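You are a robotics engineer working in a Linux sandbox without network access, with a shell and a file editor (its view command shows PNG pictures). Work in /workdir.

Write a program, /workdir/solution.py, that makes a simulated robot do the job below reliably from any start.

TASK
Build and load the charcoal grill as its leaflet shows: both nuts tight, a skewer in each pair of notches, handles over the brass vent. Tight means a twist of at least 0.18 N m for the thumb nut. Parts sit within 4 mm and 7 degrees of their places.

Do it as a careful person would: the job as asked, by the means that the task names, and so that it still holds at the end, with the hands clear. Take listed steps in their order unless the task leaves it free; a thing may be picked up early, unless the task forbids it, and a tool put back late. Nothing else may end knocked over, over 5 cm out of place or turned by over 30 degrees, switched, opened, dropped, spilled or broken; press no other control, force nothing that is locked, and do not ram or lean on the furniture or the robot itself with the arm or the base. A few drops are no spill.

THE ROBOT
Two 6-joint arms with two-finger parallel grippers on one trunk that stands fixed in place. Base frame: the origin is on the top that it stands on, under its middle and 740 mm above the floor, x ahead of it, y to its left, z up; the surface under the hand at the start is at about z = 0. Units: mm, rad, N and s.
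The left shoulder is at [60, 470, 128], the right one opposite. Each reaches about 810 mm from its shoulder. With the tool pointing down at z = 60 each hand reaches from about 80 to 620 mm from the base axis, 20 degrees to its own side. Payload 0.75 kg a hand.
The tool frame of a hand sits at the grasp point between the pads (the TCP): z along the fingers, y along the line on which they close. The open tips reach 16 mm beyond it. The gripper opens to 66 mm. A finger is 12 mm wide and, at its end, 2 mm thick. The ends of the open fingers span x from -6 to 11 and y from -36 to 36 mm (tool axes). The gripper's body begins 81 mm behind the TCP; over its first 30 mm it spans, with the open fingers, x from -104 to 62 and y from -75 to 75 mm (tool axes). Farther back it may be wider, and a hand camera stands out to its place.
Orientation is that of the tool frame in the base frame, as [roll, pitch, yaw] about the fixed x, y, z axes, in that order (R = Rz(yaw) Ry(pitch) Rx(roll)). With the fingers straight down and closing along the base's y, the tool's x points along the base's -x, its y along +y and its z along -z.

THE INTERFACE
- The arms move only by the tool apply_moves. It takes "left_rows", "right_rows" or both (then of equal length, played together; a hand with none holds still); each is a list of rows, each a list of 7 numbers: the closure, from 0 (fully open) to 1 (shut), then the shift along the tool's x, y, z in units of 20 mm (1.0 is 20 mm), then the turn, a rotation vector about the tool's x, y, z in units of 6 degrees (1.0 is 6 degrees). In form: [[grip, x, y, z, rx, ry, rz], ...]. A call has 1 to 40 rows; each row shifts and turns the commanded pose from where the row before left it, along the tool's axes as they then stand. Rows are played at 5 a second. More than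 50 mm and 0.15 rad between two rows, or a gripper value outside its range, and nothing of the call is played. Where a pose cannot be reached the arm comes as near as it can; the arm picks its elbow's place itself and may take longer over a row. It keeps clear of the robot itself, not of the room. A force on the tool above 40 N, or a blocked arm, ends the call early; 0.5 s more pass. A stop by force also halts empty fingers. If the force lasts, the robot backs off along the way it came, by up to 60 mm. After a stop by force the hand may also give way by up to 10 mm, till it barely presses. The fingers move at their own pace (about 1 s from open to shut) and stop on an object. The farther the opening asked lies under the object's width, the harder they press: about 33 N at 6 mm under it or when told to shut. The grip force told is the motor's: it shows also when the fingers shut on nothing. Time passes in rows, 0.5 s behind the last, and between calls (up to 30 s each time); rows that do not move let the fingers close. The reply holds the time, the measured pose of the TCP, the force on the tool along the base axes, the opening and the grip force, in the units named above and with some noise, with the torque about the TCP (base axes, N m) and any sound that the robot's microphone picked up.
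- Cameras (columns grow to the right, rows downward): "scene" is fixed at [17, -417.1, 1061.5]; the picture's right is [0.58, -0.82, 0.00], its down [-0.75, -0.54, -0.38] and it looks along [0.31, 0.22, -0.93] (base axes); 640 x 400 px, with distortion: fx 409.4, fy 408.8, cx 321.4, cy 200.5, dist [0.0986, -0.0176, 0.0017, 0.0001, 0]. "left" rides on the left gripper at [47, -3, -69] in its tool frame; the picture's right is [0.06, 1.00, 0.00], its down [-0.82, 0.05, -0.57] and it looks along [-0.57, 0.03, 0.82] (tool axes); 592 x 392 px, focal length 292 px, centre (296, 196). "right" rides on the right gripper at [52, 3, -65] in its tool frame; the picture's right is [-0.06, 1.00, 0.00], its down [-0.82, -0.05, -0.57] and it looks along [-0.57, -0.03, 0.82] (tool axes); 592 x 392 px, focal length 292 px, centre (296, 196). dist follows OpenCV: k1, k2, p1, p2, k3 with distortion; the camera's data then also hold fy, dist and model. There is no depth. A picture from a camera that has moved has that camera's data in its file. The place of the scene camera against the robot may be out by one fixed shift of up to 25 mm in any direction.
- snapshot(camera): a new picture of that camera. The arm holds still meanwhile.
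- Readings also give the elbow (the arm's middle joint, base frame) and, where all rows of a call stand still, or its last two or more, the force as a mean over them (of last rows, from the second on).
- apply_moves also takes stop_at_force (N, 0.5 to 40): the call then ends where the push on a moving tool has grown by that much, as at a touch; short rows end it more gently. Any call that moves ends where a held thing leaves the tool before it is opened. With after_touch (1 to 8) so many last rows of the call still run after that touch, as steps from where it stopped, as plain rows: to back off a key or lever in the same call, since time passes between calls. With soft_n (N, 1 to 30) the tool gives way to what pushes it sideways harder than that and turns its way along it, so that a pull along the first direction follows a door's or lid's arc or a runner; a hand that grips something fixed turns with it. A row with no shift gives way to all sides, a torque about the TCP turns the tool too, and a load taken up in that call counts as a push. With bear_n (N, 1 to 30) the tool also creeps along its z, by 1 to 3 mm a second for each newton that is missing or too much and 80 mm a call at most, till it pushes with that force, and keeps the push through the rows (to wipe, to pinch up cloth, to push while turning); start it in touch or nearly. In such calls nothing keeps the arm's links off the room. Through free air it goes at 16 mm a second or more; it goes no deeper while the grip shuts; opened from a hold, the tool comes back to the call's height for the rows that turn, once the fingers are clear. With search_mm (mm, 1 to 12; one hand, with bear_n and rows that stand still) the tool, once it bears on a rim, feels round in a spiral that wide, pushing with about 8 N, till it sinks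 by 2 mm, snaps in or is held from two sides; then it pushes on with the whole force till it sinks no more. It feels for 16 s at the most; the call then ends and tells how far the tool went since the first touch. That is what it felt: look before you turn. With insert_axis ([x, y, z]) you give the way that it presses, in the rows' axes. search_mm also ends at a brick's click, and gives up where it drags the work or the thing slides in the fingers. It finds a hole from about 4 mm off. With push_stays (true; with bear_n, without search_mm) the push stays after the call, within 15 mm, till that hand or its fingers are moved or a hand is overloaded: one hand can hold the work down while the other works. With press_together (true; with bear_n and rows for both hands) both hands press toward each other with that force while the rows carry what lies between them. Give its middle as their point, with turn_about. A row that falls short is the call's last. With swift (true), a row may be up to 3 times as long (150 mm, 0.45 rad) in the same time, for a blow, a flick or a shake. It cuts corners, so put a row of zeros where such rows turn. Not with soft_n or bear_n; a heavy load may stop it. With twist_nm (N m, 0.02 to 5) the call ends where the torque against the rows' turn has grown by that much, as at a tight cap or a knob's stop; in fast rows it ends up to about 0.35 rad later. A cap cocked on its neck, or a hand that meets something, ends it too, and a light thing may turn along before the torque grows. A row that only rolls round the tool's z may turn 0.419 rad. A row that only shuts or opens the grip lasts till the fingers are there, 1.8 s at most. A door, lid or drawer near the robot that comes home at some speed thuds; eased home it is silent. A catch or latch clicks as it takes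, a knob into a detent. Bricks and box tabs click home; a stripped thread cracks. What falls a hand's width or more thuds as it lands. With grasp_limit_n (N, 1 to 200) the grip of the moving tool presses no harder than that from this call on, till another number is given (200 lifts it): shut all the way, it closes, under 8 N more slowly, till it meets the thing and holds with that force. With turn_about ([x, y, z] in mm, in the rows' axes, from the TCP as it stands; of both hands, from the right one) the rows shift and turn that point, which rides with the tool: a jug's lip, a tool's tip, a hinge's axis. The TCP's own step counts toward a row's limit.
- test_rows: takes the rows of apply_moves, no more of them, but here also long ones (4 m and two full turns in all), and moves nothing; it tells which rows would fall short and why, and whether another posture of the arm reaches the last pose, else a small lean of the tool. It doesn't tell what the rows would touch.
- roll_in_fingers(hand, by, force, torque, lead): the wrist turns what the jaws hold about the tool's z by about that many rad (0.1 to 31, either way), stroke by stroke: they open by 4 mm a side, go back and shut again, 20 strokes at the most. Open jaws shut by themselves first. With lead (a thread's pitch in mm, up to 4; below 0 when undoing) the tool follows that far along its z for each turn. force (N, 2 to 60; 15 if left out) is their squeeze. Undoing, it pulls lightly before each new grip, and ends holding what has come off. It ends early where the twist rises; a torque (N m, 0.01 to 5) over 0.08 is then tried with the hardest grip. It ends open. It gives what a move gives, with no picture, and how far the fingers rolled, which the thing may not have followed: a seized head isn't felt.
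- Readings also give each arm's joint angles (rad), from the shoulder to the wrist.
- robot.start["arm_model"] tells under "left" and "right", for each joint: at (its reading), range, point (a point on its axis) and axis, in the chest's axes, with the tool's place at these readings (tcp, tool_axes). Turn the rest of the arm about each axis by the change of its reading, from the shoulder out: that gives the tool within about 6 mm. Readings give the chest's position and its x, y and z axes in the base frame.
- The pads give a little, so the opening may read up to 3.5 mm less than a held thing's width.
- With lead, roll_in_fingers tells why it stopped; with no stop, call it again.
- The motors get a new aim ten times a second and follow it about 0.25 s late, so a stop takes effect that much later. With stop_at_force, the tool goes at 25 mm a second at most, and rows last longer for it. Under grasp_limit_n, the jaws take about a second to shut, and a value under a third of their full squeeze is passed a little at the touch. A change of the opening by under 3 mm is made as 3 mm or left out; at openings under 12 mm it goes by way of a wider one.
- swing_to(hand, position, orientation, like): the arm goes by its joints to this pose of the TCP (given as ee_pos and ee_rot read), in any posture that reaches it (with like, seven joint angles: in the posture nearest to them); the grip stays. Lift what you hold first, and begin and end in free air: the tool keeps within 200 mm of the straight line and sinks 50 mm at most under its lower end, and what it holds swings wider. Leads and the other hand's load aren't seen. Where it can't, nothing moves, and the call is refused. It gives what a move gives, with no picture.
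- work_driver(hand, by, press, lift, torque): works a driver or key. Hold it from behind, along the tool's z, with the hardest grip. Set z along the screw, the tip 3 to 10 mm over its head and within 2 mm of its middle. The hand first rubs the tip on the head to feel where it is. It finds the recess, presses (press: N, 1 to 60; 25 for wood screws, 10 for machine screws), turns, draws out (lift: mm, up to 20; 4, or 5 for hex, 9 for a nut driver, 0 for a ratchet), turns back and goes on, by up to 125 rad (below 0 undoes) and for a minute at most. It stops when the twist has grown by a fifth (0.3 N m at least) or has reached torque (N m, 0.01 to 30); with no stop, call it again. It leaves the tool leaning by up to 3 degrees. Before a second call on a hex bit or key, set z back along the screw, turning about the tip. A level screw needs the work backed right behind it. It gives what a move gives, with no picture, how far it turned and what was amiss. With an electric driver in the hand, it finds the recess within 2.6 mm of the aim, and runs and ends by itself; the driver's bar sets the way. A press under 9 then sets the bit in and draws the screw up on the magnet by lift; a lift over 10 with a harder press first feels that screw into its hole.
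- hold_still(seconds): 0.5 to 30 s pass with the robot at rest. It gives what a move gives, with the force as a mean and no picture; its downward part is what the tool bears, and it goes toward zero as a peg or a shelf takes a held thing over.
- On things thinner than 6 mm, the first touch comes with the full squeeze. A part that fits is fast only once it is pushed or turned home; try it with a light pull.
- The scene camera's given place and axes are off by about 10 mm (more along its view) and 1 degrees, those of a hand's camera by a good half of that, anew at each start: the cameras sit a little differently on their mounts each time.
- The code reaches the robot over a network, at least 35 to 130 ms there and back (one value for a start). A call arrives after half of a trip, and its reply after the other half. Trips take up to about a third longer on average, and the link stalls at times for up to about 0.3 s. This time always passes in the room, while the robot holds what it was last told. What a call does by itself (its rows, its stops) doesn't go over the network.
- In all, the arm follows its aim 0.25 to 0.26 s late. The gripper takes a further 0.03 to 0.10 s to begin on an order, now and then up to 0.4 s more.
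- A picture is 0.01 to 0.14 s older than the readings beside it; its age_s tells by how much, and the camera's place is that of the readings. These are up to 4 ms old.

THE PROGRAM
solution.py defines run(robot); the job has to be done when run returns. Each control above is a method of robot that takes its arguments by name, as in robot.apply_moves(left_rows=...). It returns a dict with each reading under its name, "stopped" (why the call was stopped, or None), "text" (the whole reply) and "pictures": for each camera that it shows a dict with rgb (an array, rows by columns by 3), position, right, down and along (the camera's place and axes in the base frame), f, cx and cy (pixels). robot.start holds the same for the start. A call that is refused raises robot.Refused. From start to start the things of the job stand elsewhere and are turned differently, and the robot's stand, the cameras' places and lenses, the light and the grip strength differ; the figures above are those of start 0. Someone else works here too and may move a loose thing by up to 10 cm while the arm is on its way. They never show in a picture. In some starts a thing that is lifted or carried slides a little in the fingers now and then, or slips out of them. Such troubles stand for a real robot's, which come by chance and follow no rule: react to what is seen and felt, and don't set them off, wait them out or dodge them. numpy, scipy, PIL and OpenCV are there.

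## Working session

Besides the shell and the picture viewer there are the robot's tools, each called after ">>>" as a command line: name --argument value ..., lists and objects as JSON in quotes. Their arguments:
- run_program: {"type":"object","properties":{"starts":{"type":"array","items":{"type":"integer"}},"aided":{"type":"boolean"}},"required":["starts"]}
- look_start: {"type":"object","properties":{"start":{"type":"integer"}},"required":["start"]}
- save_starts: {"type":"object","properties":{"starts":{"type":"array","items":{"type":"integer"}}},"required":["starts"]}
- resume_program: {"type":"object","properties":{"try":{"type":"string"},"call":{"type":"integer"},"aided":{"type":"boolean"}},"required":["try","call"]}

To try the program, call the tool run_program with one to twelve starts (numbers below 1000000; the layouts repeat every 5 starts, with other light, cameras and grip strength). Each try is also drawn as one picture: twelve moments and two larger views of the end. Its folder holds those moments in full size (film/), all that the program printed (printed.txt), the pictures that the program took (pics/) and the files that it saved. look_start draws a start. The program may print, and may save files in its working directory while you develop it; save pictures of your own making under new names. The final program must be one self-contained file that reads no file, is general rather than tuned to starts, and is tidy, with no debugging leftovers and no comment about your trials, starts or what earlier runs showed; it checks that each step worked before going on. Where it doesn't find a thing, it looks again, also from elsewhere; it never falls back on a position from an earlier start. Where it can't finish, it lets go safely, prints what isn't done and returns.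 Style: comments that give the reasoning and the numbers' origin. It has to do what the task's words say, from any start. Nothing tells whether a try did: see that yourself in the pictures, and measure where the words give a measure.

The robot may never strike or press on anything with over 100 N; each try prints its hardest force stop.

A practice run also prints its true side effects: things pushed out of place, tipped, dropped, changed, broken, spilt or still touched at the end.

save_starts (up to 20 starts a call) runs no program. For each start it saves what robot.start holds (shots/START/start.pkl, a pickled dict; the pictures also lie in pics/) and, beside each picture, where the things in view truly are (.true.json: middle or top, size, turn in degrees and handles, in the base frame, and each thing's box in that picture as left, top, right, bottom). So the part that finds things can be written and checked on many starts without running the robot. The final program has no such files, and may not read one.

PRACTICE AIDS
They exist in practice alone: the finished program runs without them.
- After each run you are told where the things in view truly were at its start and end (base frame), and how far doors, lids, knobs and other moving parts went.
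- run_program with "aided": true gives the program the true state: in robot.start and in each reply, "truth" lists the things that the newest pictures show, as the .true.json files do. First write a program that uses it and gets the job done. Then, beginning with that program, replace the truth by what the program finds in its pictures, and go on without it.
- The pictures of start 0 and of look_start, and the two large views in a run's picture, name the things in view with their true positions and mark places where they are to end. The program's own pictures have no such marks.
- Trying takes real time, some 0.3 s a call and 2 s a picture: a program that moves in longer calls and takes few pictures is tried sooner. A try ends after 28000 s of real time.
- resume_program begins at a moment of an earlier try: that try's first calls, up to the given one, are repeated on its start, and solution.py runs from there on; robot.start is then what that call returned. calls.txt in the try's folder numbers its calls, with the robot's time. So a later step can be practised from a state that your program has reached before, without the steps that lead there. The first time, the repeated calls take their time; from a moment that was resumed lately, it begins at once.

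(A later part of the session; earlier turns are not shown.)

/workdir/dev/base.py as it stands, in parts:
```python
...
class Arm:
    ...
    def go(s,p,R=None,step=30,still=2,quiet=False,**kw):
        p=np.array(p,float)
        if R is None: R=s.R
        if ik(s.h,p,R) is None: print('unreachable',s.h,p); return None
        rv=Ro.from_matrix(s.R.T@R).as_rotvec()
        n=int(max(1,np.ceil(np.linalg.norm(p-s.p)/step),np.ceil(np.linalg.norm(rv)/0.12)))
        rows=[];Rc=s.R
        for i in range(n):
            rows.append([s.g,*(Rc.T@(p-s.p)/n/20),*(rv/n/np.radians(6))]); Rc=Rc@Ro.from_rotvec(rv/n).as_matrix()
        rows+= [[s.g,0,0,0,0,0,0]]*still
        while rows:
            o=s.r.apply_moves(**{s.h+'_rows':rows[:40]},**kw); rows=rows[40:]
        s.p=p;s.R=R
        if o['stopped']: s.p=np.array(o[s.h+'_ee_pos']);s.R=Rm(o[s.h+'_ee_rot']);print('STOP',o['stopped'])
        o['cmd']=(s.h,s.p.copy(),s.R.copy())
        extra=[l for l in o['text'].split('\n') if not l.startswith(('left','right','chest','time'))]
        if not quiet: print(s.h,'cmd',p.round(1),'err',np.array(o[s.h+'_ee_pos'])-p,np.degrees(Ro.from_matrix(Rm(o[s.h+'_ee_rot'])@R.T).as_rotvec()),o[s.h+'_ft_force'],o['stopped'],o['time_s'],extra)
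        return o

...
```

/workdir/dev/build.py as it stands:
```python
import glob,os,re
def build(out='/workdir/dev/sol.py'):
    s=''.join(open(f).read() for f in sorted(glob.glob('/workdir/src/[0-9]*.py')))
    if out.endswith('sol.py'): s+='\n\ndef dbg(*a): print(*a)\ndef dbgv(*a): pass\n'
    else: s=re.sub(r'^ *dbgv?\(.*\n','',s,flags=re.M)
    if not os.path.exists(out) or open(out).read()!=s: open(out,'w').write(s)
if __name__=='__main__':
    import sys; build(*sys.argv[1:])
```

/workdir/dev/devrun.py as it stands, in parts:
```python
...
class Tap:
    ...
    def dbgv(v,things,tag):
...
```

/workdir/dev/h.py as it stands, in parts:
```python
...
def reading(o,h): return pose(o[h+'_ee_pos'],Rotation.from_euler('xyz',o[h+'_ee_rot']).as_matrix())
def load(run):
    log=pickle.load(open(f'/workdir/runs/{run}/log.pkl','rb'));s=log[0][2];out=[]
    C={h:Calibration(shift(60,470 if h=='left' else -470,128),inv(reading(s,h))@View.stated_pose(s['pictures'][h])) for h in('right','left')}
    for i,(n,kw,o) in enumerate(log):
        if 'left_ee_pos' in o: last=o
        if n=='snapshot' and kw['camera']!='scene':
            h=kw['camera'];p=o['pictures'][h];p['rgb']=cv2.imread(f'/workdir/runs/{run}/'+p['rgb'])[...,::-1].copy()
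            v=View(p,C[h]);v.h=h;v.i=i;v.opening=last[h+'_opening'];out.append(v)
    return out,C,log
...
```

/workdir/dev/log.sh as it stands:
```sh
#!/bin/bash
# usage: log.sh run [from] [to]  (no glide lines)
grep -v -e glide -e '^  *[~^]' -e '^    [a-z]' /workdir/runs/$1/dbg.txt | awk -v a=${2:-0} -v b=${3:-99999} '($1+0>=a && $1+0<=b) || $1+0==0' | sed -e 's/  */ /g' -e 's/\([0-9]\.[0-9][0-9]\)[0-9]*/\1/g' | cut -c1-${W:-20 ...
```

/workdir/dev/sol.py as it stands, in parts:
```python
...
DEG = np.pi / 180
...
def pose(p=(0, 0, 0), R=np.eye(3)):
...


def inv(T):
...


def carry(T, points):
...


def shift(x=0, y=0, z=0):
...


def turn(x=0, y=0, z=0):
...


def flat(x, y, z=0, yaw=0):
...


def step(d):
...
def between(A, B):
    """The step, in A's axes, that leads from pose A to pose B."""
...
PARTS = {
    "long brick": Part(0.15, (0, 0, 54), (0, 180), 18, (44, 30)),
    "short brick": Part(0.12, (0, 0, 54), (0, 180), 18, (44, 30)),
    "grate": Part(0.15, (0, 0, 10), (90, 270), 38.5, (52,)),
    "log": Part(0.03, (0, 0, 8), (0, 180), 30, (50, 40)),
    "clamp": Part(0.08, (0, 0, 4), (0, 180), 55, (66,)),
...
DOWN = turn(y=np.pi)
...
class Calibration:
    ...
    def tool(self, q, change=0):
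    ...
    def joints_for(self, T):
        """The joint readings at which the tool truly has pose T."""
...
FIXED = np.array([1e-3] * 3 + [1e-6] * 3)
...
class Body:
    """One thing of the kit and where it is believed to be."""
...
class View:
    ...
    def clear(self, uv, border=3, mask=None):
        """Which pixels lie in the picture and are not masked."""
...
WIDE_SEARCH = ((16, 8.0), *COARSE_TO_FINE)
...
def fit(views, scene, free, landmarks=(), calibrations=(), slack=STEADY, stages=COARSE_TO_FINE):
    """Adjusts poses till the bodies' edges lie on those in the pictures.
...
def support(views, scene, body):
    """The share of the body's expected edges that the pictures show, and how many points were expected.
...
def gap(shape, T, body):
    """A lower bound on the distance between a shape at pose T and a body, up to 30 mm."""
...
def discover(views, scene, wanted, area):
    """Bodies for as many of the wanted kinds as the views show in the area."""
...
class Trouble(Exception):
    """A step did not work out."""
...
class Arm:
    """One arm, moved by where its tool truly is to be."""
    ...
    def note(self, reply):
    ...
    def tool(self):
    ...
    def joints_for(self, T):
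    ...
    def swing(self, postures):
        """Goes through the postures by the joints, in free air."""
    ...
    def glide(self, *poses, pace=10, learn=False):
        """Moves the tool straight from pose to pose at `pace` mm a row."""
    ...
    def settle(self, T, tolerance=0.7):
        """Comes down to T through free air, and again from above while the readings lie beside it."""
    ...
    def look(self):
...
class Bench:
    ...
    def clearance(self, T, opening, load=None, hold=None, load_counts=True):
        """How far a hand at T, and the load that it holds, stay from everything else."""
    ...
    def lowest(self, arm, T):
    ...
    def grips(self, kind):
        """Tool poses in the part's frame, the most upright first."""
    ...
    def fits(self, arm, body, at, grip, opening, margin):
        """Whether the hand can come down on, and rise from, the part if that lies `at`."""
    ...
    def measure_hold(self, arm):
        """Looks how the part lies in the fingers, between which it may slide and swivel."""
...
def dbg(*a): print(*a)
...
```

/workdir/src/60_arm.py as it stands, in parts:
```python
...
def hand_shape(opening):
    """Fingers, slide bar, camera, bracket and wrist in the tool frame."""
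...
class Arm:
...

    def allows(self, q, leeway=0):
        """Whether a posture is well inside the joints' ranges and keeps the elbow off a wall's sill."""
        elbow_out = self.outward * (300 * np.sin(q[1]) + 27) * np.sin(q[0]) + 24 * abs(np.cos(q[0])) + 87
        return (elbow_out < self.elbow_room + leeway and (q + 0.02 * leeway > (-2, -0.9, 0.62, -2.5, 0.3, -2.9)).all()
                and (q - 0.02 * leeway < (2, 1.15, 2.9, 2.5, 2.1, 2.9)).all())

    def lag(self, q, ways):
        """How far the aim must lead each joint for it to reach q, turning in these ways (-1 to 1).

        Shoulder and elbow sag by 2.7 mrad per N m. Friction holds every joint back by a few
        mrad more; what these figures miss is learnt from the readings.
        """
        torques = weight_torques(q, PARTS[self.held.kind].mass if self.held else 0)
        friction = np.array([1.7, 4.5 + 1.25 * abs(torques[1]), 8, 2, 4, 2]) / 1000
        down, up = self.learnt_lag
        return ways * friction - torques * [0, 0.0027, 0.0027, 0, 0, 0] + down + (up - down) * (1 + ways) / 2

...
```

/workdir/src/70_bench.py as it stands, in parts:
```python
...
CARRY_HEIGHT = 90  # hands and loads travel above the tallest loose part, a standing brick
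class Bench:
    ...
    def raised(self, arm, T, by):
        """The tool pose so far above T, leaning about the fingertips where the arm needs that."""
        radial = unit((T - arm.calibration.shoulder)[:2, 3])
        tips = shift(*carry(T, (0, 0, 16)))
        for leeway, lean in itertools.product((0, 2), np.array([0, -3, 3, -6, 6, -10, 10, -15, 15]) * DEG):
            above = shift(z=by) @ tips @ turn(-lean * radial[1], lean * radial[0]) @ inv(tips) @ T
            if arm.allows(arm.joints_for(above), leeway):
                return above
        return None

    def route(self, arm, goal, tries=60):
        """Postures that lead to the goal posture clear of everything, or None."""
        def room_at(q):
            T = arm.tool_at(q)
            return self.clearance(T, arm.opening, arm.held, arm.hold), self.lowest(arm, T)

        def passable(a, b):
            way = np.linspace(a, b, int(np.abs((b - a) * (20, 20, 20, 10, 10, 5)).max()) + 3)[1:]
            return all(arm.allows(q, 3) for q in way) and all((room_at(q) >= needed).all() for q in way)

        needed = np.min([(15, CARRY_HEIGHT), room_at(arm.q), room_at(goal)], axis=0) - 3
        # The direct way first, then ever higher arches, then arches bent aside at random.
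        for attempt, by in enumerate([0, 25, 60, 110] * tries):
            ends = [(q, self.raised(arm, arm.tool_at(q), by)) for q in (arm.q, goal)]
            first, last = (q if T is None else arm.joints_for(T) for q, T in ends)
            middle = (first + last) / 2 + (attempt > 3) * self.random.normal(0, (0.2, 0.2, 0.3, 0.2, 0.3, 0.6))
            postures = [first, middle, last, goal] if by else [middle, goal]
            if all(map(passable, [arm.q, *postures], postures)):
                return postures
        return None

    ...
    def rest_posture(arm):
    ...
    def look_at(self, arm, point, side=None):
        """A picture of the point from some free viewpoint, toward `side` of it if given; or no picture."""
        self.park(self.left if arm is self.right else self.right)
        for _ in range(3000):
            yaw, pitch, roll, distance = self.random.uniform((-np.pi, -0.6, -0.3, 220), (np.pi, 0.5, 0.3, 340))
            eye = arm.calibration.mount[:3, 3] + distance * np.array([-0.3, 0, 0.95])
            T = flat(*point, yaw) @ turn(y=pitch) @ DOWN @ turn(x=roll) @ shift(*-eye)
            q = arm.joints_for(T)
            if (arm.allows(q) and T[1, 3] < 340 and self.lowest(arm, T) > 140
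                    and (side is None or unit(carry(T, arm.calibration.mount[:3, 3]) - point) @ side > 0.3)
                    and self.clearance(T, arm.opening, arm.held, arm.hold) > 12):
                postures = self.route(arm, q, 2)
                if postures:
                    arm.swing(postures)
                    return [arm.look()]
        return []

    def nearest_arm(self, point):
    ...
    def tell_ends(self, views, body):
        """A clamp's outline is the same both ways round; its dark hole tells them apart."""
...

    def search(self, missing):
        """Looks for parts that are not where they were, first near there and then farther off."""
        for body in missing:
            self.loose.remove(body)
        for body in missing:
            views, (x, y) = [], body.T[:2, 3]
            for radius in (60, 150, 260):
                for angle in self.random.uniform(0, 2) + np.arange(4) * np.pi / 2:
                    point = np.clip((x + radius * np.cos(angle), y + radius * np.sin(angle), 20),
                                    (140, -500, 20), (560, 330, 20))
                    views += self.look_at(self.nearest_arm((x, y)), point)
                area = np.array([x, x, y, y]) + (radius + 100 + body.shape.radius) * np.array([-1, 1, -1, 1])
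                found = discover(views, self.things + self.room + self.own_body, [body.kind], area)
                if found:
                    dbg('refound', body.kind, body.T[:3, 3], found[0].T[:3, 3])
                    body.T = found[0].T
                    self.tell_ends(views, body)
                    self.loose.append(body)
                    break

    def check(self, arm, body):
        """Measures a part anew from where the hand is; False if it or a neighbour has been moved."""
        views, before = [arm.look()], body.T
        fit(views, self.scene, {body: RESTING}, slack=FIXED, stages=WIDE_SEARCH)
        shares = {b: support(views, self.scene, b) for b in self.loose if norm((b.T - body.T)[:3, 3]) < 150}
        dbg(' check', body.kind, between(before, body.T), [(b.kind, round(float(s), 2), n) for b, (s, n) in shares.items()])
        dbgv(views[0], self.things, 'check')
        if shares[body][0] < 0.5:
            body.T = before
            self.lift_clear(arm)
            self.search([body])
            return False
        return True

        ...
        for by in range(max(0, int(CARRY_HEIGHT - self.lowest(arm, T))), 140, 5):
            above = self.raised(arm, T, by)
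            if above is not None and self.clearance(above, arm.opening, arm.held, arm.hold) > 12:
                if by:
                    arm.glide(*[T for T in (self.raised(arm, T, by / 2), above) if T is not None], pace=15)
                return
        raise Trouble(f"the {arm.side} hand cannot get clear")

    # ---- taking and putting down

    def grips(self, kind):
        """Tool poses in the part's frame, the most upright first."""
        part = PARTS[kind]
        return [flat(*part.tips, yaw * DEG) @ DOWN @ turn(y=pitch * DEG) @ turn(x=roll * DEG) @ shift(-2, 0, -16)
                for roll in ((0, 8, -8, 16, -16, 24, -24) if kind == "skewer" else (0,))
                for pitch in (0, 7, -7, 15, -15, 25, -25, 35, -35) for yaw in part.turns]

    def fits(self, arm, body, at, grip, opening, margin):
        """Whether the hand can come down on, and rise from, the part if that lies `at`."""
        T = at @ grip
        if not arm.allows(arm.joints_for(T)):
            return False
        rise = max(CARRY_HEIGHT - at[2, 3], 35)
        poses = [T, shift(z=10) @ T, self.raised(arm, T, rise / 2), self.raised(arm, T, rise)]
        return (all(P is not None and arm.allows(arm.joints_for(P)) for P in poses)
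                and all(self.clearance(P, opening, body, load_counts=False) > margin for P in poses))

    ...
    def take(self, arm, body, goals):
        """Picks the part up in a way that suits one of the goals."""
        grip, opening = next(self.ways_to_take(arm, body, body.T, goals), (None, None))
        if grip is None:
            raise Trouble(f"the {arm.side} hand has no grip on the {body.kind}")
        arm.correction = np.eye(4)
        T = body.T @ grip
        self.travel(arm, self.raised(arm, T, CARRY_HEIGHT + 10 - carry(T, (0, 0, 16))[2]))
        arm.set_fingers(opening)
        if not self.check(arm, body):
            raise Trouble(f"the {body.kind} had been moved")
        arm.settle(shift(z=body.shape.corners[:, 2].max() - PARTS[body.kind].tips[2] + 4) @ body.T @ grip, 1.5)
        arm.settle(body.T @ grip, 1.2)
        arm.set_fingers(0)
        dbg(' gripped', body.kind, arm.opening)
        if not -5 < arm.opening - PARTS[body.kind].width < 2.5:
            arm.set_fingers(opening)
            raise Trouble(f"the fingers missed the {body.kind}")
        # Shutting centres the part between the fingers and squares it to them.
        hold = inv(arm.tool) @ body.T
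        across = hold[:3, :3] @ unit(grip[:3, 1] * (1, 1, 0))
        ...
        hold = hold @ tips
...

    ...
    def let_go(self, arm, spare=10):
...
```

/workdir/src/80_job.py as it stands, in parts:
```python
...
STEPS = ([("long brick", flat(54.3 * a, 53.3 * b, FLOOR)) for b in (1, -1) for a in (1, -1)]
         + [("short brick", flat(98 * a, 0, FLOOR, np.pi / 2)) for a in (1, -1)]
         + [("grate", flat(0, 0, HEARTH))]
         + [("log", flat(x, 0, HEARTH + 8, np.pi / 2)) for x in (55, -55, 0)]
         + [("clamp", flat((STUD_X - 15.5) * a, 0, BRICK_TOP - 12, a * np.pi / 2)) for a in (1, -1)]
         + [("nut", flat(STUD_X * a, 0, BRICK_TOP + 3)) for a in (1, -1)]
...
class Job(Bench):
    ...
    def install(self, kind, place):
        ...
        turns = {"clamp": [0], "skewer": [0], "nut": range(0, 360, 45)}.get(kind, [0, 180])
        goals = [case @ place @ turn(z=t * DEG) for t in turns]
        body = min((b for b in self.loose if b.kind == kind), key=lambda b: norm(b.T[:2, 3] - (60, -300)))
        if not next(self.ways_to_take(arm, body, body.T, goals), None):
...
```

```bash
cd /workdir && cat > dev/fake.py <<'EOF'
"""Planning check with a perfect robot and no pictures."""
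from h import *
import traceback,copy
W=pickle.load(open('/workdir/dev/worlds.pkl','rb'))
class Fake:
    class Refused(Exception): pass
    def __init__(s):
        s.start=pickle.load(open('/workdir/shots/0/start.pkl','rb'));s.T={h:reading(s.start,h) for h in('left','right')};s.o={'left':66,'right':66};s.rows=0;s.kind=None
    def reply(s):
        o=dict(stopped=None,text='')
        for h in s.T:
            o[h+'_ee_pos']=s.T[h][:3,3];o[h+'_ee_rot']=Rotation.from_matrix(s.T[h][:3,:3]).as_euler('xyz');o[h+'_opening']=s.o[h];o[h+'_ft_force']=o[h+'_wrist_torque']=[0,0,0]
        return o
    def apply_moves(s,**kw):
        for h in s.T:
            for r in kw.get(h+'_rows',[]):
                s.T[h]=s.T[h]@step(np.r_[np.array(r[1:4])*20,np.array(r[4:])*6*DEG]);s.rows+=1
                s.o[h]=PARTS[s.kind].width-.7 if r[0]==1 else 66*(1-r[0])
        s.rows+=3
        return s.reply()
    def swing_to(s,hand,position,orientation):
        s.T[hand]=pose(position,Rotation.from_euler('xyz',orientation).as_matrix());return s.reply()
class V: T=np.eye(4)
Arm.lag=lambda s,q,w:np.zeros(6);Arm.look=lambda s:V()
sol.fit=lambda *a,**k:0;sol.support=lambda *a:(1,100)
LOG=[];sol.dbg=lambda *a:LOG.append(a)
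def make(st,seed=0):
    w=copy.deepcopy(W[st]);r=Fake();job=Job(r);rng=np.random.default_rng(seed)
    job.loose=[Body(*b) for b in w['B']];job.room=[Body(*b) for b in w['room']]
    if len(job.loose)<21: job.loose.append(Body('log',flat(470,-10,0,.2)))
    for a in(job.left,job.right):
        a.calibration.errors=w['C'][a.side].errors if not seed else W[20+seed%5]['C'][a.side].errors*rng.choice([-1,1],24)
    job.right.elbow_room=-carry(inv(job.room[-1].T)@job.right.calibration.shoulder,job.right.calibration.errors[6:9])[0]
    job.case=job.loose.pop(0);job.built.append(job.case)
    if seed:
        for _ in range(3):
            b=job.loose[rng.integers(20)]
            for _ in range(50):
                a=rng.uniform(0,7);d=rng.uniform(30,100);T=shift(d*np.cos(a),d*np.sin(a))@b.T@turn(z=rng.uniform(-.3,.3))
                if all(gap(b.shape,T,o)>10 for o in job.things+job.room+job.own_body if o is not b) and b.kind!='skewer': b.T=T;break
    return r,job
def go(st,seed,verbose=False):
    r,job=make(st,seed);out=[]
    for k,(kind,place) in enumerate(STEPS):
        r.kind=kind;t=time.process_time();n=r.rows;LOG.clear()
        try: job.install(kind,place);e=''
        except Exception as x:
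            e=repr(x)
            if not isinstance(x,Trouble): e=traceback.format_exc()
            b=job.left.held or job.right.held or next(b for b in job.loose if b.kind==kind);e+=str(b.T[:3,3].round())
            job.loose.remove(b);job.built.append(b);b.T=job.case.T@place
            for a in(job.left,job.right): a.held=None;a.swing([job.rest_posture(a)])
        if verbose or e or time.process_time()-t>15: print(st,seed,k,kind,'cpu',round(time.process_time()-t,1),'s',(r.rows-n)//5,[l[1:] for l in LOG if l[0] in(' spot',' grip')],e)
if __name__=='__main__':
    Job.screw=lambda s,arm,*a:s.let_go(arm)
    for seed in eval(sys.argv[2]):
        for st in eval(sys.argv[1]): go(st,seed,len(sys.argv)>3)
EOF
python - <<'EOF'
p='/workdir/src/70_bench.py';s=open(p).read()
s=s.replace("""        arm.correction = np.eye(4)
        T = body.T @ grip
""","""        dbg(' grip', arm.side, opening, (np.arcsin(grip[2, :2]) / DEG).round())
        arm.correction = np.eye(4)
        T = body.T @ grip
""")
open(p,'w').write(s)
p='/workdir/src/80_job.py';s=open(p).read()
s=s.replace("goals = [case @ place @ turn(z=t * DEG) for t in turns]","goals = [shift(z=3 * (kind == 'log')) @ case @ place @ turn(z=t * DEG) for t in turns]")
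open(p,'w').write(s)
EOF
cd dev; timeout 550 python fake.py "[21]" "[0]" v
```

```text
21 0 0 long brick cpu 1.2 s 5 [('right', 44, array([-0.,  0.]))] Trouble('the left arm finds no free way')[366. 133.   0.]
21 0 1 long brick cpu 0.3 s 30 [('right', 44, array([-0.,  0.]))] 
21 0 2 long brick cpu 0.3 s 27 [('right', 44, array([-0.,  0.]))] 
21 0 3 long brick cpu 0.7 s 66 [(array([200.,   0.]), 30), ('left', 44, array([-0.,  0.])), ('right', 44, array([-0.,  0.]))] 
21 0 4 short brick cpu 1.0 s 57 [(array([200.,   0.]), 30), ('left', 44, array([-0.,  0.])), ('right', 30, array([25.,  0.]))] 
21 0 5 short brick cpu 0.9 s 62 [(array([200.,   0.]), 30), ('left', 44, array([-0.,  0.])), ('right', 44, array([25.,  0.]))] 
21 0 6 grate cpu 0.4 s 29 [('right', 52, array([-0.,  0.]))] 
21 0 7 log cpu 0.3 s 29 [('right', 50, array([-0.,  0.]))] 
21 0 8 log cpu 0.3 s 28 [('right', 50, array([-0.,  0.]))] 
21 0 9 log cpu 1.4 s 64 [(array([180.,   0.]), 0), ('left', 40, array([-25.,   0.])), ('right', 50, array([7., 0.]))] 
21 0 10 clamp cpu 0.9 s 59 [(array([160.,   0.]), 0), ('left', 66, array([-0.,  0.])), ('right', 66, array([-0.,  0.]))] 
21 0 11 clamp cpu 1.5 s 64 [(array([180.,   0.]), 30), ('left', 66, array([-25.,   0.])), ('right', 66, array([35.,  0.]))] 
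21 0 12 nut cpu 1.8 s 24 [('right', 34, array([-15.,   0.]))] 
21 0 13 nut cpu 1.6 s 19 [('right', 46, array([-15.,   0.]))] 
21 0 14 rest cpu 0.5 s 29 [('right', 22, array([-0.,  0.]))] 
21 0 15 rest cpu 0.4 s 21 [('right', 34, array([-0.,  0.]))] 
21 0 16 skewer cpu 0.5 s 23 [('right', 30, array([-0.,  0.]))] 
21 0 17 skewer cpu 0.4 s 23 [('right', 30, array([-0.,  0.]))] 
21 0 18 skewer cpu 1.0 s 25 [('right', 30, array([-0.,  0.]))] 
21 0 19 skewer cpu 0.8 s 25 [('right', 30, array([ -0., -16.]))] 
```

```bash
cd /workdir/dev && cat > t.py <<'EOF'
from fake import *
r,job=make(21);arm=job.left
print(arm.q,job.rest_posture(arm),job.clearance(arm.tool,66),job.lowest(arm,arm.tool))
for st in range(20,25):
  r,job=make(st);arm=job.right
  for k,(kind,place) in enumerate(STEPS[:12]):
    b=next(b for b in job.loose if b.kind==kind);job.loose.remove(b);job.built.append(b);b.T=job.case.T@place
  b=next(b for b in job.loose if b.kind=='nut')
  for T in [n.T for n in job.loose if n.kind=='nut']+[job.case.T@STEPS[k][1] for k in(12,13)]:
    g=job.grips('nut');q=arm.joints_for(T@g[0])
    b=min((n for n in job.loose if n.kind=='nut'),key=lambda n:norm(n.T-T))
    print(st,T[:3,3].round(),q,round(arm.elbow_room-(arm.outward * (300 * np.sin(q[1]) + 27) * np.sin(q[0]) + 24 * abs(np.cos(q[0])) + 87)),np.array([job.fits(arm,b,T,x,34,0) for x in g]).reshape(-1,12).sum(1))
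EOF
python t.py
```

```text
[-0.98  0.81  0.27  0.    2.06 -0.98] [-0.29 -0.08  1.7   0.03  1.54 -0.31] 30.0 215.5176324037974
20 [ 431. -263.    0.] [ 0.55  0.4   1.75 -0.07  0.98 -2.3 ] 96 [11 10 11  8 11  5 11  4  7]
20 [ 386. -248.    0.] [ 0.64  0.32  1.88 -0.07  0.93 -1.33] 95 [9 6 5 6 4 6 4 5 4]
20 [ 249. -266.   98.] [ 0.86 -0.19  2.17 -0.07  1.15  2.46] 3 [11  6  5  6  5  8  7  8  0]
20 [251. -16.  98.] [ 1.2   0.5   1.24 -0.07  1.4   2.8 ] 192 [11 11 11 11 11  9  9  8  0]
21 [ 412. -281.    0.] [ 0.5   0.34  1.85  0.    0.94 -0.98] 83 [0 0 2 2 4 5 4 5 5]
21 [ 406. -234.    0.] [ 0.61  0.39  1.77  0.    0.97 -1.18] 104 [0 0 0 0 2 4 3 4 3]
21 [ 311. -268.   98.] [ 0.68 -0.05  2.02  0.    1.16  2.07] 31 [11 11 11 10 10  9  8  9  0]
21 [260. -24.  98.] [ 1.16  0.48  1.26 -0.    1.39  2.55] 185 [11 11 11 11 11  8 10  8  0]
22 [ 379. -302.    0.] [ 0.46  0.23  2.03  0.07  0.88 -1.46] 72 [8 6 5 6 5 6 5 6 5]
22 [ 437. -346.    0.] [ 0.29  0.33  1.87  0.07  0.94 -1.12] 64 [11 11 11 10 11  8 11  6 10]
22 [ 252. -265.   98.] [ 0.79 -0.19  2.18  0.07  1.15  2.49] 13 [11  8  8  8  7  8  7  8  0]
22 [283. -17.  98.] [1.08 0.53 1.18 0.06 1.43 2.79] 198 [11 11 11 11 11  8  8  8  0]
23 [ 482. -273.    0.] [ 0.43  0.51  1.56  0.06  1.06 -1.7 ] 94 [11  9 11  6 11  7 11  5  7]
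23 [ 424. -259.    0.] [ 0.51  0.38  1.77  0.06  0.98 -0.62] 91 [6 4 6 5 5 6 5 5 6]
23 [ 302. -258.   97.] [ 0.7  -0.07  2.04  0.06  1.16  1.97] 29 [11 11 11 10  9  9  8  9  0]
23 [224. -21.  97.] [1.21 0.42 1.35 0.06 1.36 2.48] 174 [11 11 11 11 11 10 11  9  0]
24 [ 379. -333.    0.] [ 0.45  0.2   2.07 -0.07  0.87 -1.83] 48 [11  7  6  6  4  7  5  6  5]
24 [ 399. -265.    0.] [ 0.58  0.33  1.87 -0.07  0.94 -2.1 ] 81 [10  6  8  6  5  6  5  6  5]
24 [ 252. -283.   98.] [ 0.8  -0.22  2.2  -0.07  1.16  2.45] -12 [0 3 2 5 4 6 4 7 0]
24 [289. -36.  98.] [ 1.11  0.5   1.24 -0.07  1.4   2.77] 175 [11 11 11 11 11  9 10  8  0]
```

```bash
cd /workdir && python - <<'EOF'
p='src/60_arm.py';s=open(p).read()
old=s[s.index("    def allows(self"):s.index("    def lag(self")]
new='''    def leeway(self, q):
        """The room that a posture leaves, in mm: for the elbow before a wall's sill, and for the
        joints (50 mm to the rad) before limits that lie a little inside their ranges."""
        elbow_out = self.outward * (300 * np.sin(q[1]) + 27) * np.sin(q[0]) + 24 * abs(np.cos(q[0])) + 87
        spare = np.minimum(q - (-2, -0.9, 0.62, -2.5, 0.3, -2.9), (2, 1.15, 2.9, 2.5, 2.1, 2.9) - q)
        return min(self.elbow_room - elbow_out, 50 * spare.min())

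    def reaches(self, T, leeway=0):
        return T is not None and self.leeway(self.joints_for(T)) > leeway

'''
s=s.replace(old,new);open(p,'w').write(s)
p='src/70_bench.py';s=open(p).read()
s=s.replace("itertools.product((0, 2), np.array([0, -3","itertools.product((0, -2), np.array([0, -3")
s=s.replace("if arm.allows(arm.joints_for(above), leeway):","if arm.reaches(above, leeway):")
s=s.replace("arm.held, arm.hold), self.lowest(arm, T)\n","arm.held, arm.hold), self.lowest(arm, T), arm.leeway(q)\n")
s=s.replace("return all(arm.allows(q, 3) for q in way) and all(","return all(")
s=s.replace("[(15, CARRY_HEIGHT), room_at","[(15, CARRY_HEIGHT, 0), room_at")
s=s.replace("if (arm.allows(q) and T[1, 3]","if (arm.leeway(q) > 0 and T[1, 3]")
s=s.replace("if not arm.allows(arm.joints_for(T)):","if not arm.reaches(T):")
s=s.replace("all(P is not None and arm.allows(arm.joints_for(P)) for P in poses)","all(map(arm.reaches, poses))")
open(p,'w').write(s)
EOF
grep -n allows src/*; cd dev; cat > t.py <<'EOF'
from fake import *
r,job=make(21);arm=job.right
for b in job.loose:
  if b.kind=='nut':
    for g in job.grips('nut')[:6]:
      print([(o.kind,o.T[:2,3].round(),round(gap(hand_shape(34),b.T@g,o),1)) for o in job.things+job.room+job.own_body if o is not b and gap(hand_shape(34),b.T@g,o)<5],arm.reaches(b.T@g))
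EOF
python t.py
```

```text
[] True
[] True
[] True
[('case', array([ 285., -146.]), np.float64(-6.4))] True
[] False
[('case', array([ 285., -146.]), np.float64(0.5))] True
[('case', array([ 285., -146.]), np.float64(-8.3))] True
[('case', array([ 285., -146.]), np.float64(-0.9))] True
[] True
[('case', array([ 285., -146.]), np.float64(-6.5))] True
[('case', array([ 285., -146.]), np.float64(-2.8))] False
[('case', array([ 285., -146.]), np.float64(-9.0))] True
```

```bash
cd /workdir/dev && python -c "import h"; echo "018_start21 7" > resume.txt
```

```text
(no output)
```

>>> resume_program --try "018_start21" --call 386

```text
start 21: the program ran to its end; ended at 880 s after 24 calls; force stops 0; side effects: none; picture: runs/019_start21/film.png
truly, at the start (base frame, mm): grill case middle [286.0, -145.0, 53.0], turned -78.0 degrees; long firebrick middle [182.0, 18.0, 39.0], turned 6.0 degrees; long firebrick middle [187.0, 81.0, 39.0], turned -29.0 degrees; long firebrick middle [460.0, 85.0, 39.0], turned -5.0 degrees; long firebrick middle [365.0, 133.0, 39.0], turned 1.0 degrees; short firebrick middle [159.0, 186.0, 39.0], turned 18.0 degrees; short firebrick middle [437.0, 221.0, 39.0], turned -21.0 degrees; fire grate middle [527.0, -399.0, 9.0], turned -82.0 degrees; charcoal log middle [496.0, 6.0, 13.0], turned 5.0 degrees; charcoal log middle [504.0, -94.0, 13.0], turned 5.0 degrees; charcoal log middle [515.0, -245.0, 13.0], turned 20.0 degrees; brick clamp middle [172.0, 288.0, 14.0], turned -65.0 degrees; brick clamp middle [382.0, 326.0, 14.0], turned -87.0 degrees; skewer rest middle [401.0, -82.0, 10.0], turned -79.0 degrees; skewer rest middle [458.0, -57.0, 10.0], turned -88.0 degrees; tuna skewer middle [350.0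, -379.0, 15.0], turned -85.0 degrees
truly, at the end (base frame, mm): grill case middle [286.0, -145.0, 53.0], turned -78.0 degrees; long firebrick middle [349.0, -187.0, 55.0], turned 102.0 degrees; long firebrick middle [327.0, -82.0, 55.0], turned -78.0 degrees; long firebrick middle [223.0, -104.0, 55.0], turned -78.0 degrees; long firebrick middle [245.0, -209.0, 55.0], turned 102.0 degrees; short firebrick middle [307.0, -240.0, 55.0], turned -168.0 degrees; short firebrick middle [267.0, -50.0, 55.0], turned -168.0 degrees; fire grate middle [287.0, -145.0, 49.0], turned -78.0 degrees; charcoal log middle [496.0, 6.0, 13.0], turned 5.0 degrees; charcoal log middle [298.0, -198.0, 60.0], turned -78.0 degrees; charcoal log middle [515.0, -245.0, 13.0], turned 20.0 degrees; brick clamp middle [172.0, 288.0, 14.0], turned -65.0 degrees; brick clamp middle [382.0, 326.0, 14.0], turned -87.0 degrees; skewer rest middle [401.0, -82.0, 10.0], turned -79.0 degrees; skewer rest middle [458.0, -57.0, 10.0], turned -88.0 degrees; tuna skewer middle [350.0, -379.0, 15.0], turned -85.0 degrees
```

```bash
cd /workdir && dev/log.sh 019_start21
```

```text
386 == STEP 7 log t 0 real 0 cpu 0
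386 grip right 50 [-0. 0.]
389 check log [-0.4 0.5 -0. -0. -0. -0. ] [('rest', 0.68, 253), ('rest', 0.75, 180), ('log', 0.75, 137)]
394 gripped log 28.5
396 hold log [ 0.5 -0.5 1.2 0.2 -0.7 0.1] 0.63 119 28.5
398 hold log [-0.3 0. -0.3 -0.8 0.7 0.3] 0.69 119 28.5
400 hold log [ 0.3 0.2 -0.3 0.3 -0. -0.2] 0.64 119 28.5
400 sight [-0.1 0. -0.4] [-0. 0. -0.] (0.77, 48)
407 lowered 6.23 [ 1.6 0.9 6.2 0. -0. -0. ]
410 placed log [ 0.9 0.1 0.8 -1.9 -0.1 -0.1] (0.76, 137)
410 == STEP 8 log t 879.7 real 34 cpu 1
410 Traceback (most recent call last):
 File "/workdir/dev/devrun.py", line 47, in run
 File "/workdir/dev/sol.py", line 1233, in install
ValueError: min() iterable argument is empty
```

```bash
cd /workdir && python - <<'EOF'
p='src/70_bench.py';s=open(p).read()
old=s[s.index("    def search(self"):s.index("    def check(self")]
new='''    def search(self, kind, x, y):
        """Looks for a part that is not where it was, first near there and then farther off."""
        views = []
        for radius in (60, 150, 260):
            for angle in self.random.uniform(0, 2) + np.arange(4) * np.pi / 2:
                point = np.clip((x + radius * np.cos(angle), y + radius * np.sin(angle), 20),
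                                (140, -500, 20), (520, 330, 20))
                views += self.look_at(self.nearest_arm((x, y)), point)
            area = np.array([x, x, y, y]) + (radius + 100 + SHAPES[kind].radius) * np.array([-1, 1, -1, 1])
            for body in discover(views, self.things + self.room + self.own_body, [kind], area):
                dbg('refound', kind, x, y, body.T[:3, 3])
                self.tell_ends(views, body)
                self.loose.append(body)
                return body
        raise Trouble(f"a {kind} is nowhere to be seen")

'''
s=s.replace(old,new)
s=s.replace("            self.search([body])\n","            self.loose.remove(body)\n            self.search(body.kind, *before[:2, 3])\n")
open(p,'w').write(s)
p='src/80_job.py';s=open(p).read()
s=s.replace("key=lambda b: norm(b.T[:2, 3] - (60, -300)))","key=lambda b: norm(b.T[:2, 3] - (60, -300)), default=None) or self.search(kind, 420, -100)")
open(p,'w').write(s)
EOF
cd dev; python -c "import h"; echo "019_start21 8" > resume.txt
```

```text
(no output)
```

>>> resume_program --try "019_start21" --call 410

```text
start 21: the program ran to its end; ended at 934 s after 28 calls; force stops 0; side effects: none; picture: runs/020_start21/film.png
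truly, at the start (base frame, mm): grill case middle [286.0, -145.0, 53.0], turned -78.0 degrees; long firebrick middle [182.0, 18.0, 39.0], turned 6.0 degrees; long firebrick middle [187.0, 81.0, 39.0], turned -29.0 degrees; long firebrick middle [460.0, 85.0, 39.0], turned -5.0 degrees; long firebrick middle [365.0, 133.0, 39.0], turned 1.0 degrees; short firebrick middle [159.0, 186.0, 39.0], turned 18.0 degrees; short firebrick middle [437.0, 221.0, 39.0], turned -21.0 degrees; fire grate middle [527.0, -399.0, 9.0], turned -82.0 degrees; charcoal log middle [496.0, 6.0, 13.0], turned 5.0 degrees; charcoal log middle [504.0, -94.0, 13.0], turned 5.0 degrees; charcoal log middle [515.0, -245.0, 13.0], turned 20.0 degrees; brick clamp middle [172.0, 288.0, 14.0], turned -65.0 degrees; brick clamp middle [382.0, 326.0, 14.0], turned -87.0 degrees; skewer rest middle [401.0, -82.0, 10.0], turned -79.0 degrees; skewer rest middle [458.0, -57.0, 10.0], turned -88.0 degrees; tuna skewer middle [350.0, -379.0, 15.0], turned -85.0 degrees
truly, at the end (base frame, mm): grill case middle [286.0, -145.0, 53.0], turned -78.0 degrees; long firebrick middle [349.0, -187.0, 55.0], turned 102.0 degrees; long firebrick middle [327.0, -82.0, 55.0], turned -78.0 degrees; long firebrick middle [223.0, -104.0, 55.0], turned -78.0 degrees; long firebrick middle [245.0, -209.0, 55.0], turned 102.0 degrees; short firebrick middle [307.0, -240.0, 55.0], turned -168.0 degrees; short firebrick middle [267.0, -50.0, 55.0], turned -168.0 degrees; fire grate middle [287.0, -145.0, 49.0], turned -78.0 degrees; charcoal log middle [178.0, -1.0, 13.0], turned 90.0 degrees; charcoal log middle [298.0, -198.0, 60.0], turned -78.0 degrees; charcoal log middle [515.0, -245.0, 13.0], turned 20.0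 degrees; brick clamp middle [172.0, 288.0, 14.0], turned -65.0 degrees; brick clamp middle [382.0, 326.0, 14.0], turned -87.0 degrees; skewer rest middle [401.0, -82.0, 10.0], turned -79.0 degrees; skewer rest middle [458.0, -57.0, 10.0], turned -88.0 degrees; tuna skewer middle [350.0, -379.0, 15.0], turned -85.0 degrees
```

```bash
cd /workdir && dev/log.sh 020_start21
```

```text
410 == STEP 8 log t 0 real 0 cpu 0
418 log [(0.74, 0.33), (0.22, 0.21), (0.25, 0.17)]
418 refound log 420 -100 [496.7 1.6 0.4]
418 spot [180. 0.] 0
418 grip left 40 [-25. 0.]
422 check log [-0.2 -1.6 -0. 0. -0. -0.1] [('rest', 0.63, 214), ('rest', 0.66, 179), ('log', 0.54, 42)]
431 gripped log 28.7
433 hold log [-0.7 -0.1 0.2 -0.2 -0.1 2.4] 0.75 71 28.7
435 hold log [-0.3 -0.1 -0.5 -0.2 0.5 0.1] 0.65 72 28.7
437 down 0.86
438 TROUBLE the left hand cannot get clear
438 Traceback (most recent call last):
 File "/workdir/dev/devrun.py", line 47, in run
 File "/workdir/dev/sol.py", line 1232, in install
 File "/workdir/dev/sol.py", line 1166, in hand_over
 File "/workdir/dev/sol.py", line 1144, in let_go
 File "/workdir/dev/sol.py", line 1060, in lift_clear
sol.Trouble: the left hand cannot get clear
```

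```bash
cd /workdir && python - <<'EOF'
p='src/70_bench.py';s=open(p).read()
old=s[s.index("        T = arm.tool\n        for by in range"):s.index("    # ---- taking and putting down")]
new='''        T = arm.tool
        heights = {by: self.raised(arm, T, by) for by in range(max(0, int(CARRY_HEIGHT - self.lowest(arm, T))), 140, 5)}
        by = max((by for by in heights if heights[by] is not None), default=0,
                 key=lambda by: min(12, self.clearance(heights[by], arm.opening, arm.held, arm.hold)))
        if by:
            arm.glide(*[P for P in (self.raised(arm, T, by / 2), heights[by]) if P is not None], pace=15)

'''
s=s.replace(old,new)
open(p,'w').write(s)
EOF
cd dev; python -c "import h"
```

```text
(no output)
```

>>> resume_program --try "019_start21" --call 410

```text
start 21: the program ran to its end; ended at 1212 s after 178 calls; force stops 0; side effects: grill nut0 is still touched; picture: runs/021_start21/film.png
truly, at the start (base frame, mm): grill case middle [286.0, -145.0, 53.0], turned -78.0 degrees; long firebrick middle [182.0, 18.0, 39.0], turned 6.0 degrees; long firebrick middle [187.0, 81.0, 39.0], turned -29.0 degrees; long firebrick middle [460.0, 85.0, 39.0], turned -5.0 degrees; long firebrick middle [365.0, 133.0, 39.0], turned 1.0 degrees; short firebrick middle [159.0, 186.0, 39.0], turned 18.0 degrees; short firebrick middle [437.0, 221.0, 39.0], turned -21.0 degrees; fire grate middle [527.0, -399.0, 9.0], turned -82.0 degrees; charcoal log middle [496.0, 6.0, 13.0], turned 5.0 degrees; charcoal log middle [504.0, -94.0, 13.0], turned 5.0 degrees; charcoal log middle [515.0, -245.0, 13.0], turned 20.0 degrees; brick clamp middle [172.0, 288.0, 14.0], turned -65.0 degrees; brick clamp middle [382.0, 326.0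, 14.0], turned -87.0 degrees; skewer rest middle [401.0, -82.0, 10.0], turned -79.0 degrees; skewer rest middle [458.0, -57.0, 10.0], turned -88.0 degrees; tuna skewer middle [350.0, -379.0, 15.0], turned -85.0 degrees
truly, at the end (base frame, mm): grill case middle [286.0, -145.0, 53.0], turned -78.0 degrees; long firebrick middle [349.0, -187.0, 55.0], turned 102.0 degrees; long firebrick middle [327.0, -82.0, 55.0], turned -78.0 degrees; long firebrick middle [223.0, -104.0, 55.0], turned -78.0 degrees; long firebrick middle [245.0, -209.0, 55.0], turned 102.0 degrees; short firebrick middle [307.0, -241.0, 55.0], turned -168.0 degrees; short firebrick middle [267.0, -50.0, 55.0], turned -168.0 degrees; fire grate middle [287.0, -147.0, 49.0], turned -78.0 degrees; charcoal log middle [277.0, -93.0, 60.0], turned -78.0 degrees; charcoal log middle [298.0, -199.0, 60.0], turned -78.0 degrees; charcoal log middle [288.0, -146.0, 60.0], turned -78.0 degrees; brick clamp middle [309.0, -252.0, 96.0], turned -78.0 degrees; brick clamp middle [264.0, -37.0, 96.0], turned 102.0 degrees; skewer rest middle [401.0, -82.0, 10.0], turned -79.0 degrees; skewer rest middle [458.0, -57.0, 10.0], turned -88.0 degrees; tuna skewer middle [350.0, -379.0, 15.0], turned -85.0 degrees
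```

```bash
cd /workdir && dev/log.sh 021_start21 436
```

```text
436 grip right 50 [7. 0.]
440 check log [ 1.7 0. -0. 0. -0. 0. ] [('log', 0.84, 91)]
443 gripped log 28.5
445 hold log [-0.5 -0.1 0.5 0.1 -1.7 0. ] 0.78 75 28.5
447 hold log [-0.1 -0.2 0.3 0.2 0.4 -0.1] 0.92 75 28.5
449 hold log [-0. -0. -0.5 0.1 -0.1 0.2] 0.98 75 28.5
449 sight [ 0.2 0.5 -0.4] [ 0. -0.1 -0.1] (0.90, 97)
457 lowered 3.15 [ 2. 1.5 3.2 0. -0. -0. ]
460 placed log [ 2.6 0.3 -1.4 0.8 -0.9 0.1] (0.86, 76)
460 == STEP 9 log t 978.2 real 83 cpu 3
468 log [(0.71, 0.3), (0.2, 0.23), (0.23, 0.19)]
468 refound log 420 -100 [ 514.1 -249.9 0.8]
468 grip right 50 [-0. 0.]
471 check log [-0. 0.3 0. 0. 0. 0. ] [('nut', 0.72, 87), ('nut', 0.86, 58), ('log', 0.91, 91)]
474 gripped log 28.5
476 hold log [ 0.1 0.1 -0.1 0.1 -0.5 0.1] 0.81 74 28.5
478 hold log [ 0.2 -0.3 0.5 0.1 0.2 -0. ] 0.7 74 28.5
480 hold log [-0.2 -0.5 0.7 0.1 2.1 1.3] 0.61 73 28.5
480 sight [-0. 0. -0.1] [-0. 0. 0.] (1.0, 8)
487 lowered 3.60 [ 1.7 1.5 3.6 0. -0. 0. ]
490 placed log [ 0.6 0.6 7.9 -0.3 -6.8 0.7] (0.65, 91)
490 == STEP 10 clamp t 1032.2 real 134 cpu 4
490 spot [160. 0.] 0
490 grip left 66 [-0. 0.]
494 check clamp [-1.1 -0.5 0. -0. 0. -0. ] [('clamp', 0.92, 114)]
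500 gripped clamp 52.5
502 hold clamp [ 0.7 -0.2 1.5 -0.2 0. -0.1] 0.85 94 52.5
504 hold clamp [-0.4 -0. 0.1 -0.5 -0.2 0. ] 0.9 95 52.5
506 down 1.29
508 grip right 66 [-0. 0.]
512 check clamp [-0.5 0.1 0. -0. 0. -0. ] [('clamp', 0.94, 118)]
516 gripped clamp 52.8
518 hold clamp [-0. -0. 0.9 -0.7 -0. 0.2] 0.9 98 52.8
520 hold clamp [ 0.6 -0.2 0.4 0.2 0.1 -0. ] 0.86 99 52.8
522 hold clamp [ 0. 0.3 -0. 0.1 -0.1 -0.1] 0.9 99 52.8
522 sight [0. 0. 0.] [-0. -0. -0.] (0.0, 0)
528 lowered 0.55 [0.4 0.5 0.6 0. 0. 0. ]
531 placed clamp [ 0.8 0.2 1.2 -0.2 -0.2 0. ] (0.92, 118)
531 == STEP 11 clamp t 1109.5 real 197 cpu 6
531 spot [180. 0.] 30
531 grip left 66 [-25. 0.]
535 check clamp [ 1.2 0.4 0. -0. -0. -0. ] [('clamp', 0.86, 89)]
540 gripped clamp 54.1
542 hold clamp [-0.3 -0.2 2.2 -0.2 -0. 0.1] 0.8 122 54.1
544 hold clamp [ 0.4 0. -0.3 -0.4 -0.1 0. ] 0.79 123 54.1
546 down 1.70
548 grip right 66 [-35. 0.]
552 check clamp [ 1.7 -2.9 0. -0. -0. -0. ] [('clamp', 0.94, 82)]
558 gripped clamp 54.3
560 hold clamp [-1. -0.3 1.3 -0.4 0.2 -0.4] 0.76 133 54.3
562 hold clamp [-0.5 0.1 -0.1 0.1 0. -0. ] 0.84 133 54.3
564 hold clamp [ 0.1 -0.2 0.1 -0.2 0. -0. ] 0.84 134 54.3
564 sight [0. 0. 0.] [-0. 0. -0.] (0.0, 0)
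570 lowered 0.77 [-0.3 -1.4 0.8 -0. -0. -0. ]
573 placed clamp [-0.9 -1.2 0.8 0.1 -0.4 0.1] (0.96, 111)
573 == STEP 12 nut t 1188.0 real 262 cpu 8
573 grip right 34 [-15. 0.]
576 check nut [0. 0.9 0. 0. 0. 0. ] [('nut', 0.71, 45), ('nut', 0.89, 86)]
580 gripped nut 24.3
582 hold nut [ 0.2 -0.3 1.3 -0.5 0.3 0. ] 0.96 50 24.3
584 hold nut [-0.1 0.4 -0.3 0.5 0. 0. ] 0.88 50 24.3
586 hold nut [ 0.1 -0.2 0.3 -0.1 0. -0. ] 0.9 50 24.3
586 sight [-0.3 0.2 -0.2] [-0. -0. -0.1] (0.87, 172)
588 TROUBLE no nut yet
588 Traceback (most recent call last):
 File "/workdir/dev/devrun.py", line 47, in run
 File "/workdir/dev/sol.py", line 1247, in install
 File "/workdir/dev/sol.py", line 1277, in screw
sol.Trouble: no nut yet
```

```bash
cd /workdir && cat > dev/show.py <<'EOF'
import sys,glob,cv2,numpy as np
run=sys.argv[1];ims=[]
for t in sys.argv[2:]:
    r=run
    if ':' in t: r,t=t.split(':')
    ims.append(cv2.imread(sorted(glob.glob(f'/workdir/runs/{r}/v/*{t}*.jpg'))[0]))
c=2 if len(ims)>1 else 1;h,w=ims[0].shape[:2]
W=np.zeros((h*((len(ims)+c-1)//c),w*c,3),np.uint8)
for k,i in enumerate(ims): W[k//c*h:k//c*h+h,k%c*w:k%c*w+w]=i
cv2.imwrite('/workdir/v/a.png',W)
EOF
python dev/show.py 021_start21 0490_pl 0522_si 0576_ch 0586_si
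```

```text
(no output)
```

View /workdir/v/a.png

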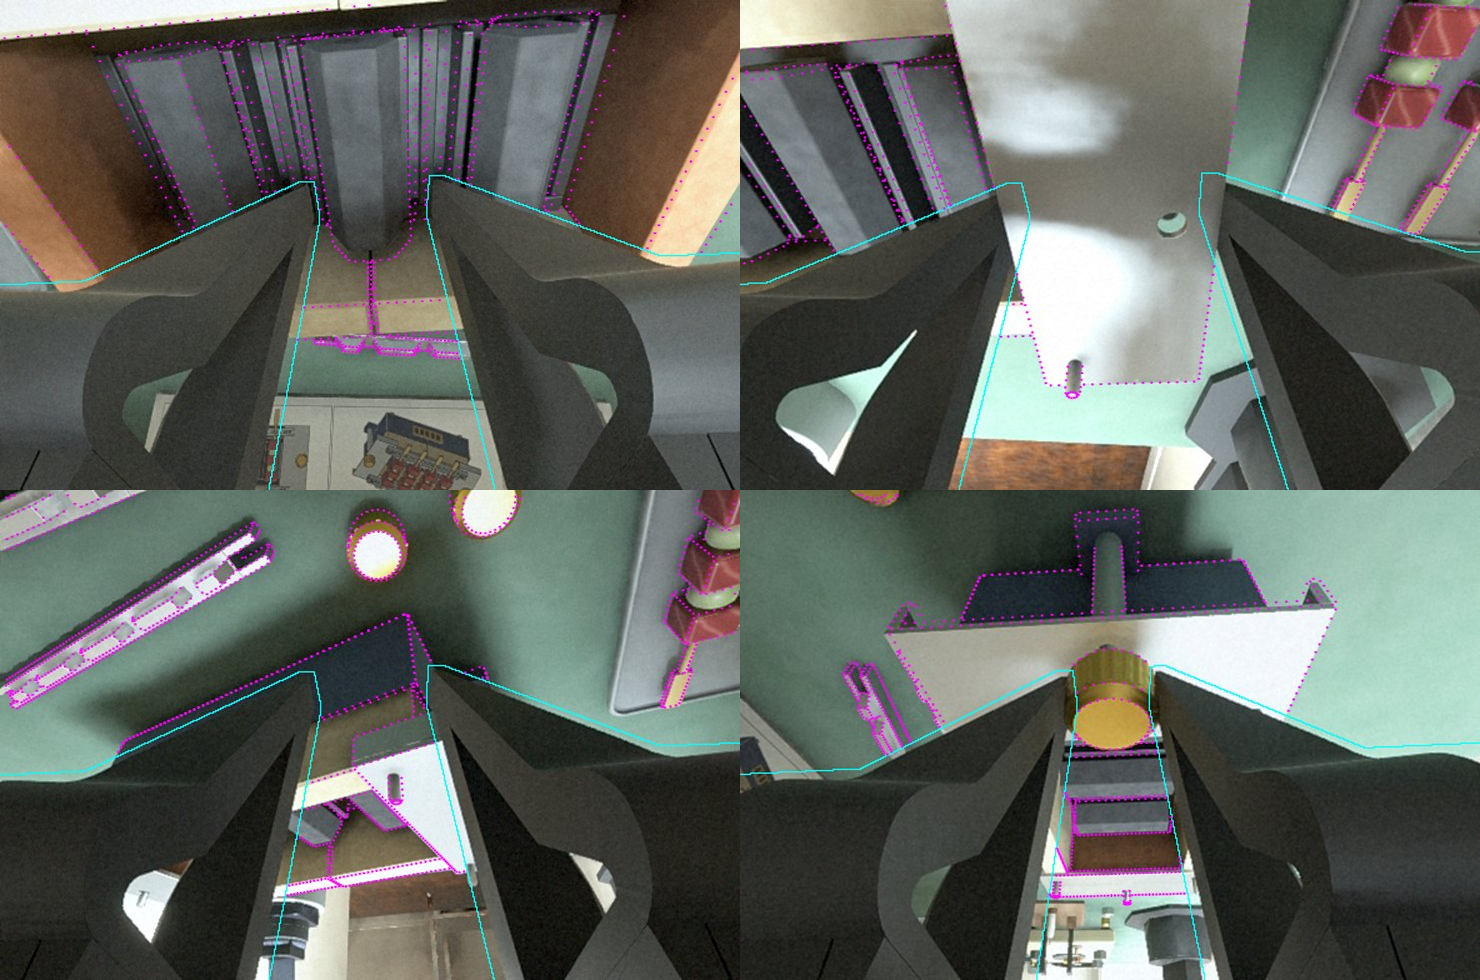

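```bash
cd /workdir && cat > dev/patch.py <<'EOF'
from h import *
def screw(self,arm,goal):
    d=sol.dbg;r=arm.robot;body=arm.held
    def rep(t): d(t,between(goal,arm.tool@hold)*[1,1,1,57,57,57],r.last['right_ft_force'],r.last['right_wrist_torque'],arm.opening)
    hold=arm.hold;rep('above')
    for z in (8,5,2):
        arm.glide(shift(z=z)@goal@inv(hold),pace=3);rep(f'aim {z}')
    self.measure_hold(arm);hold=arm.hold;rep('m')
    arm.glide(*[goal@flat(0,0,2,-a*DEG)@inv(hold) for a in range(10,91,10)]);rep('turned')
    self.measure_hold(arm);hold=arm.hold;rep('m')
    self.let_go(arm)
    def see():
        view=arm.look();view.T=arm.correction@view.T
        fit([view],self.scene,{body:np.array([1,1,3,.05,.05,.001])},slack=FIXED,stages=WIDE_SEARCH)
        d('seen',between(goal,body.T)*[1,1,1,57,57,57],support([view],self.scene,body));sol.dbgv(view,self.things,'nut')
    see()
    T=goal@shift(z=between(goal,body.T)[2]+4)@DOWN@shift(z=-16)
    T=min((T@turn(z=a) for a in np.arange(0,6.3,.2)),key=lambda T:abs(arm.joints_for(T)[5]))
    arm.glide(shift(z=30)@T);arm.settle(T);hold=inv(arm.tool)@body.T;see()
    for k in range(6):
        o=r.roll_in_fingers(hand='right',by=6.28,lead=1.5,torque=0.3);arm.note(o);rep('rolled');d(r.t,arm.q);see()
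        if 'twist' in o['text'] or o['stopped']: break
    raise Trouble('end')
Job.screw=screw
EOF
python - <<'EOF'
p='/workdir/dev/devrun.py';s=open(p).read()
s=s.replace("import traceback,copy\n","import traceback,copy\nimport patch\n")
open(p,'w').write(s)
EOF
echo "021_start21 12" > dev/resume.txt
```

```text
(no output)
```

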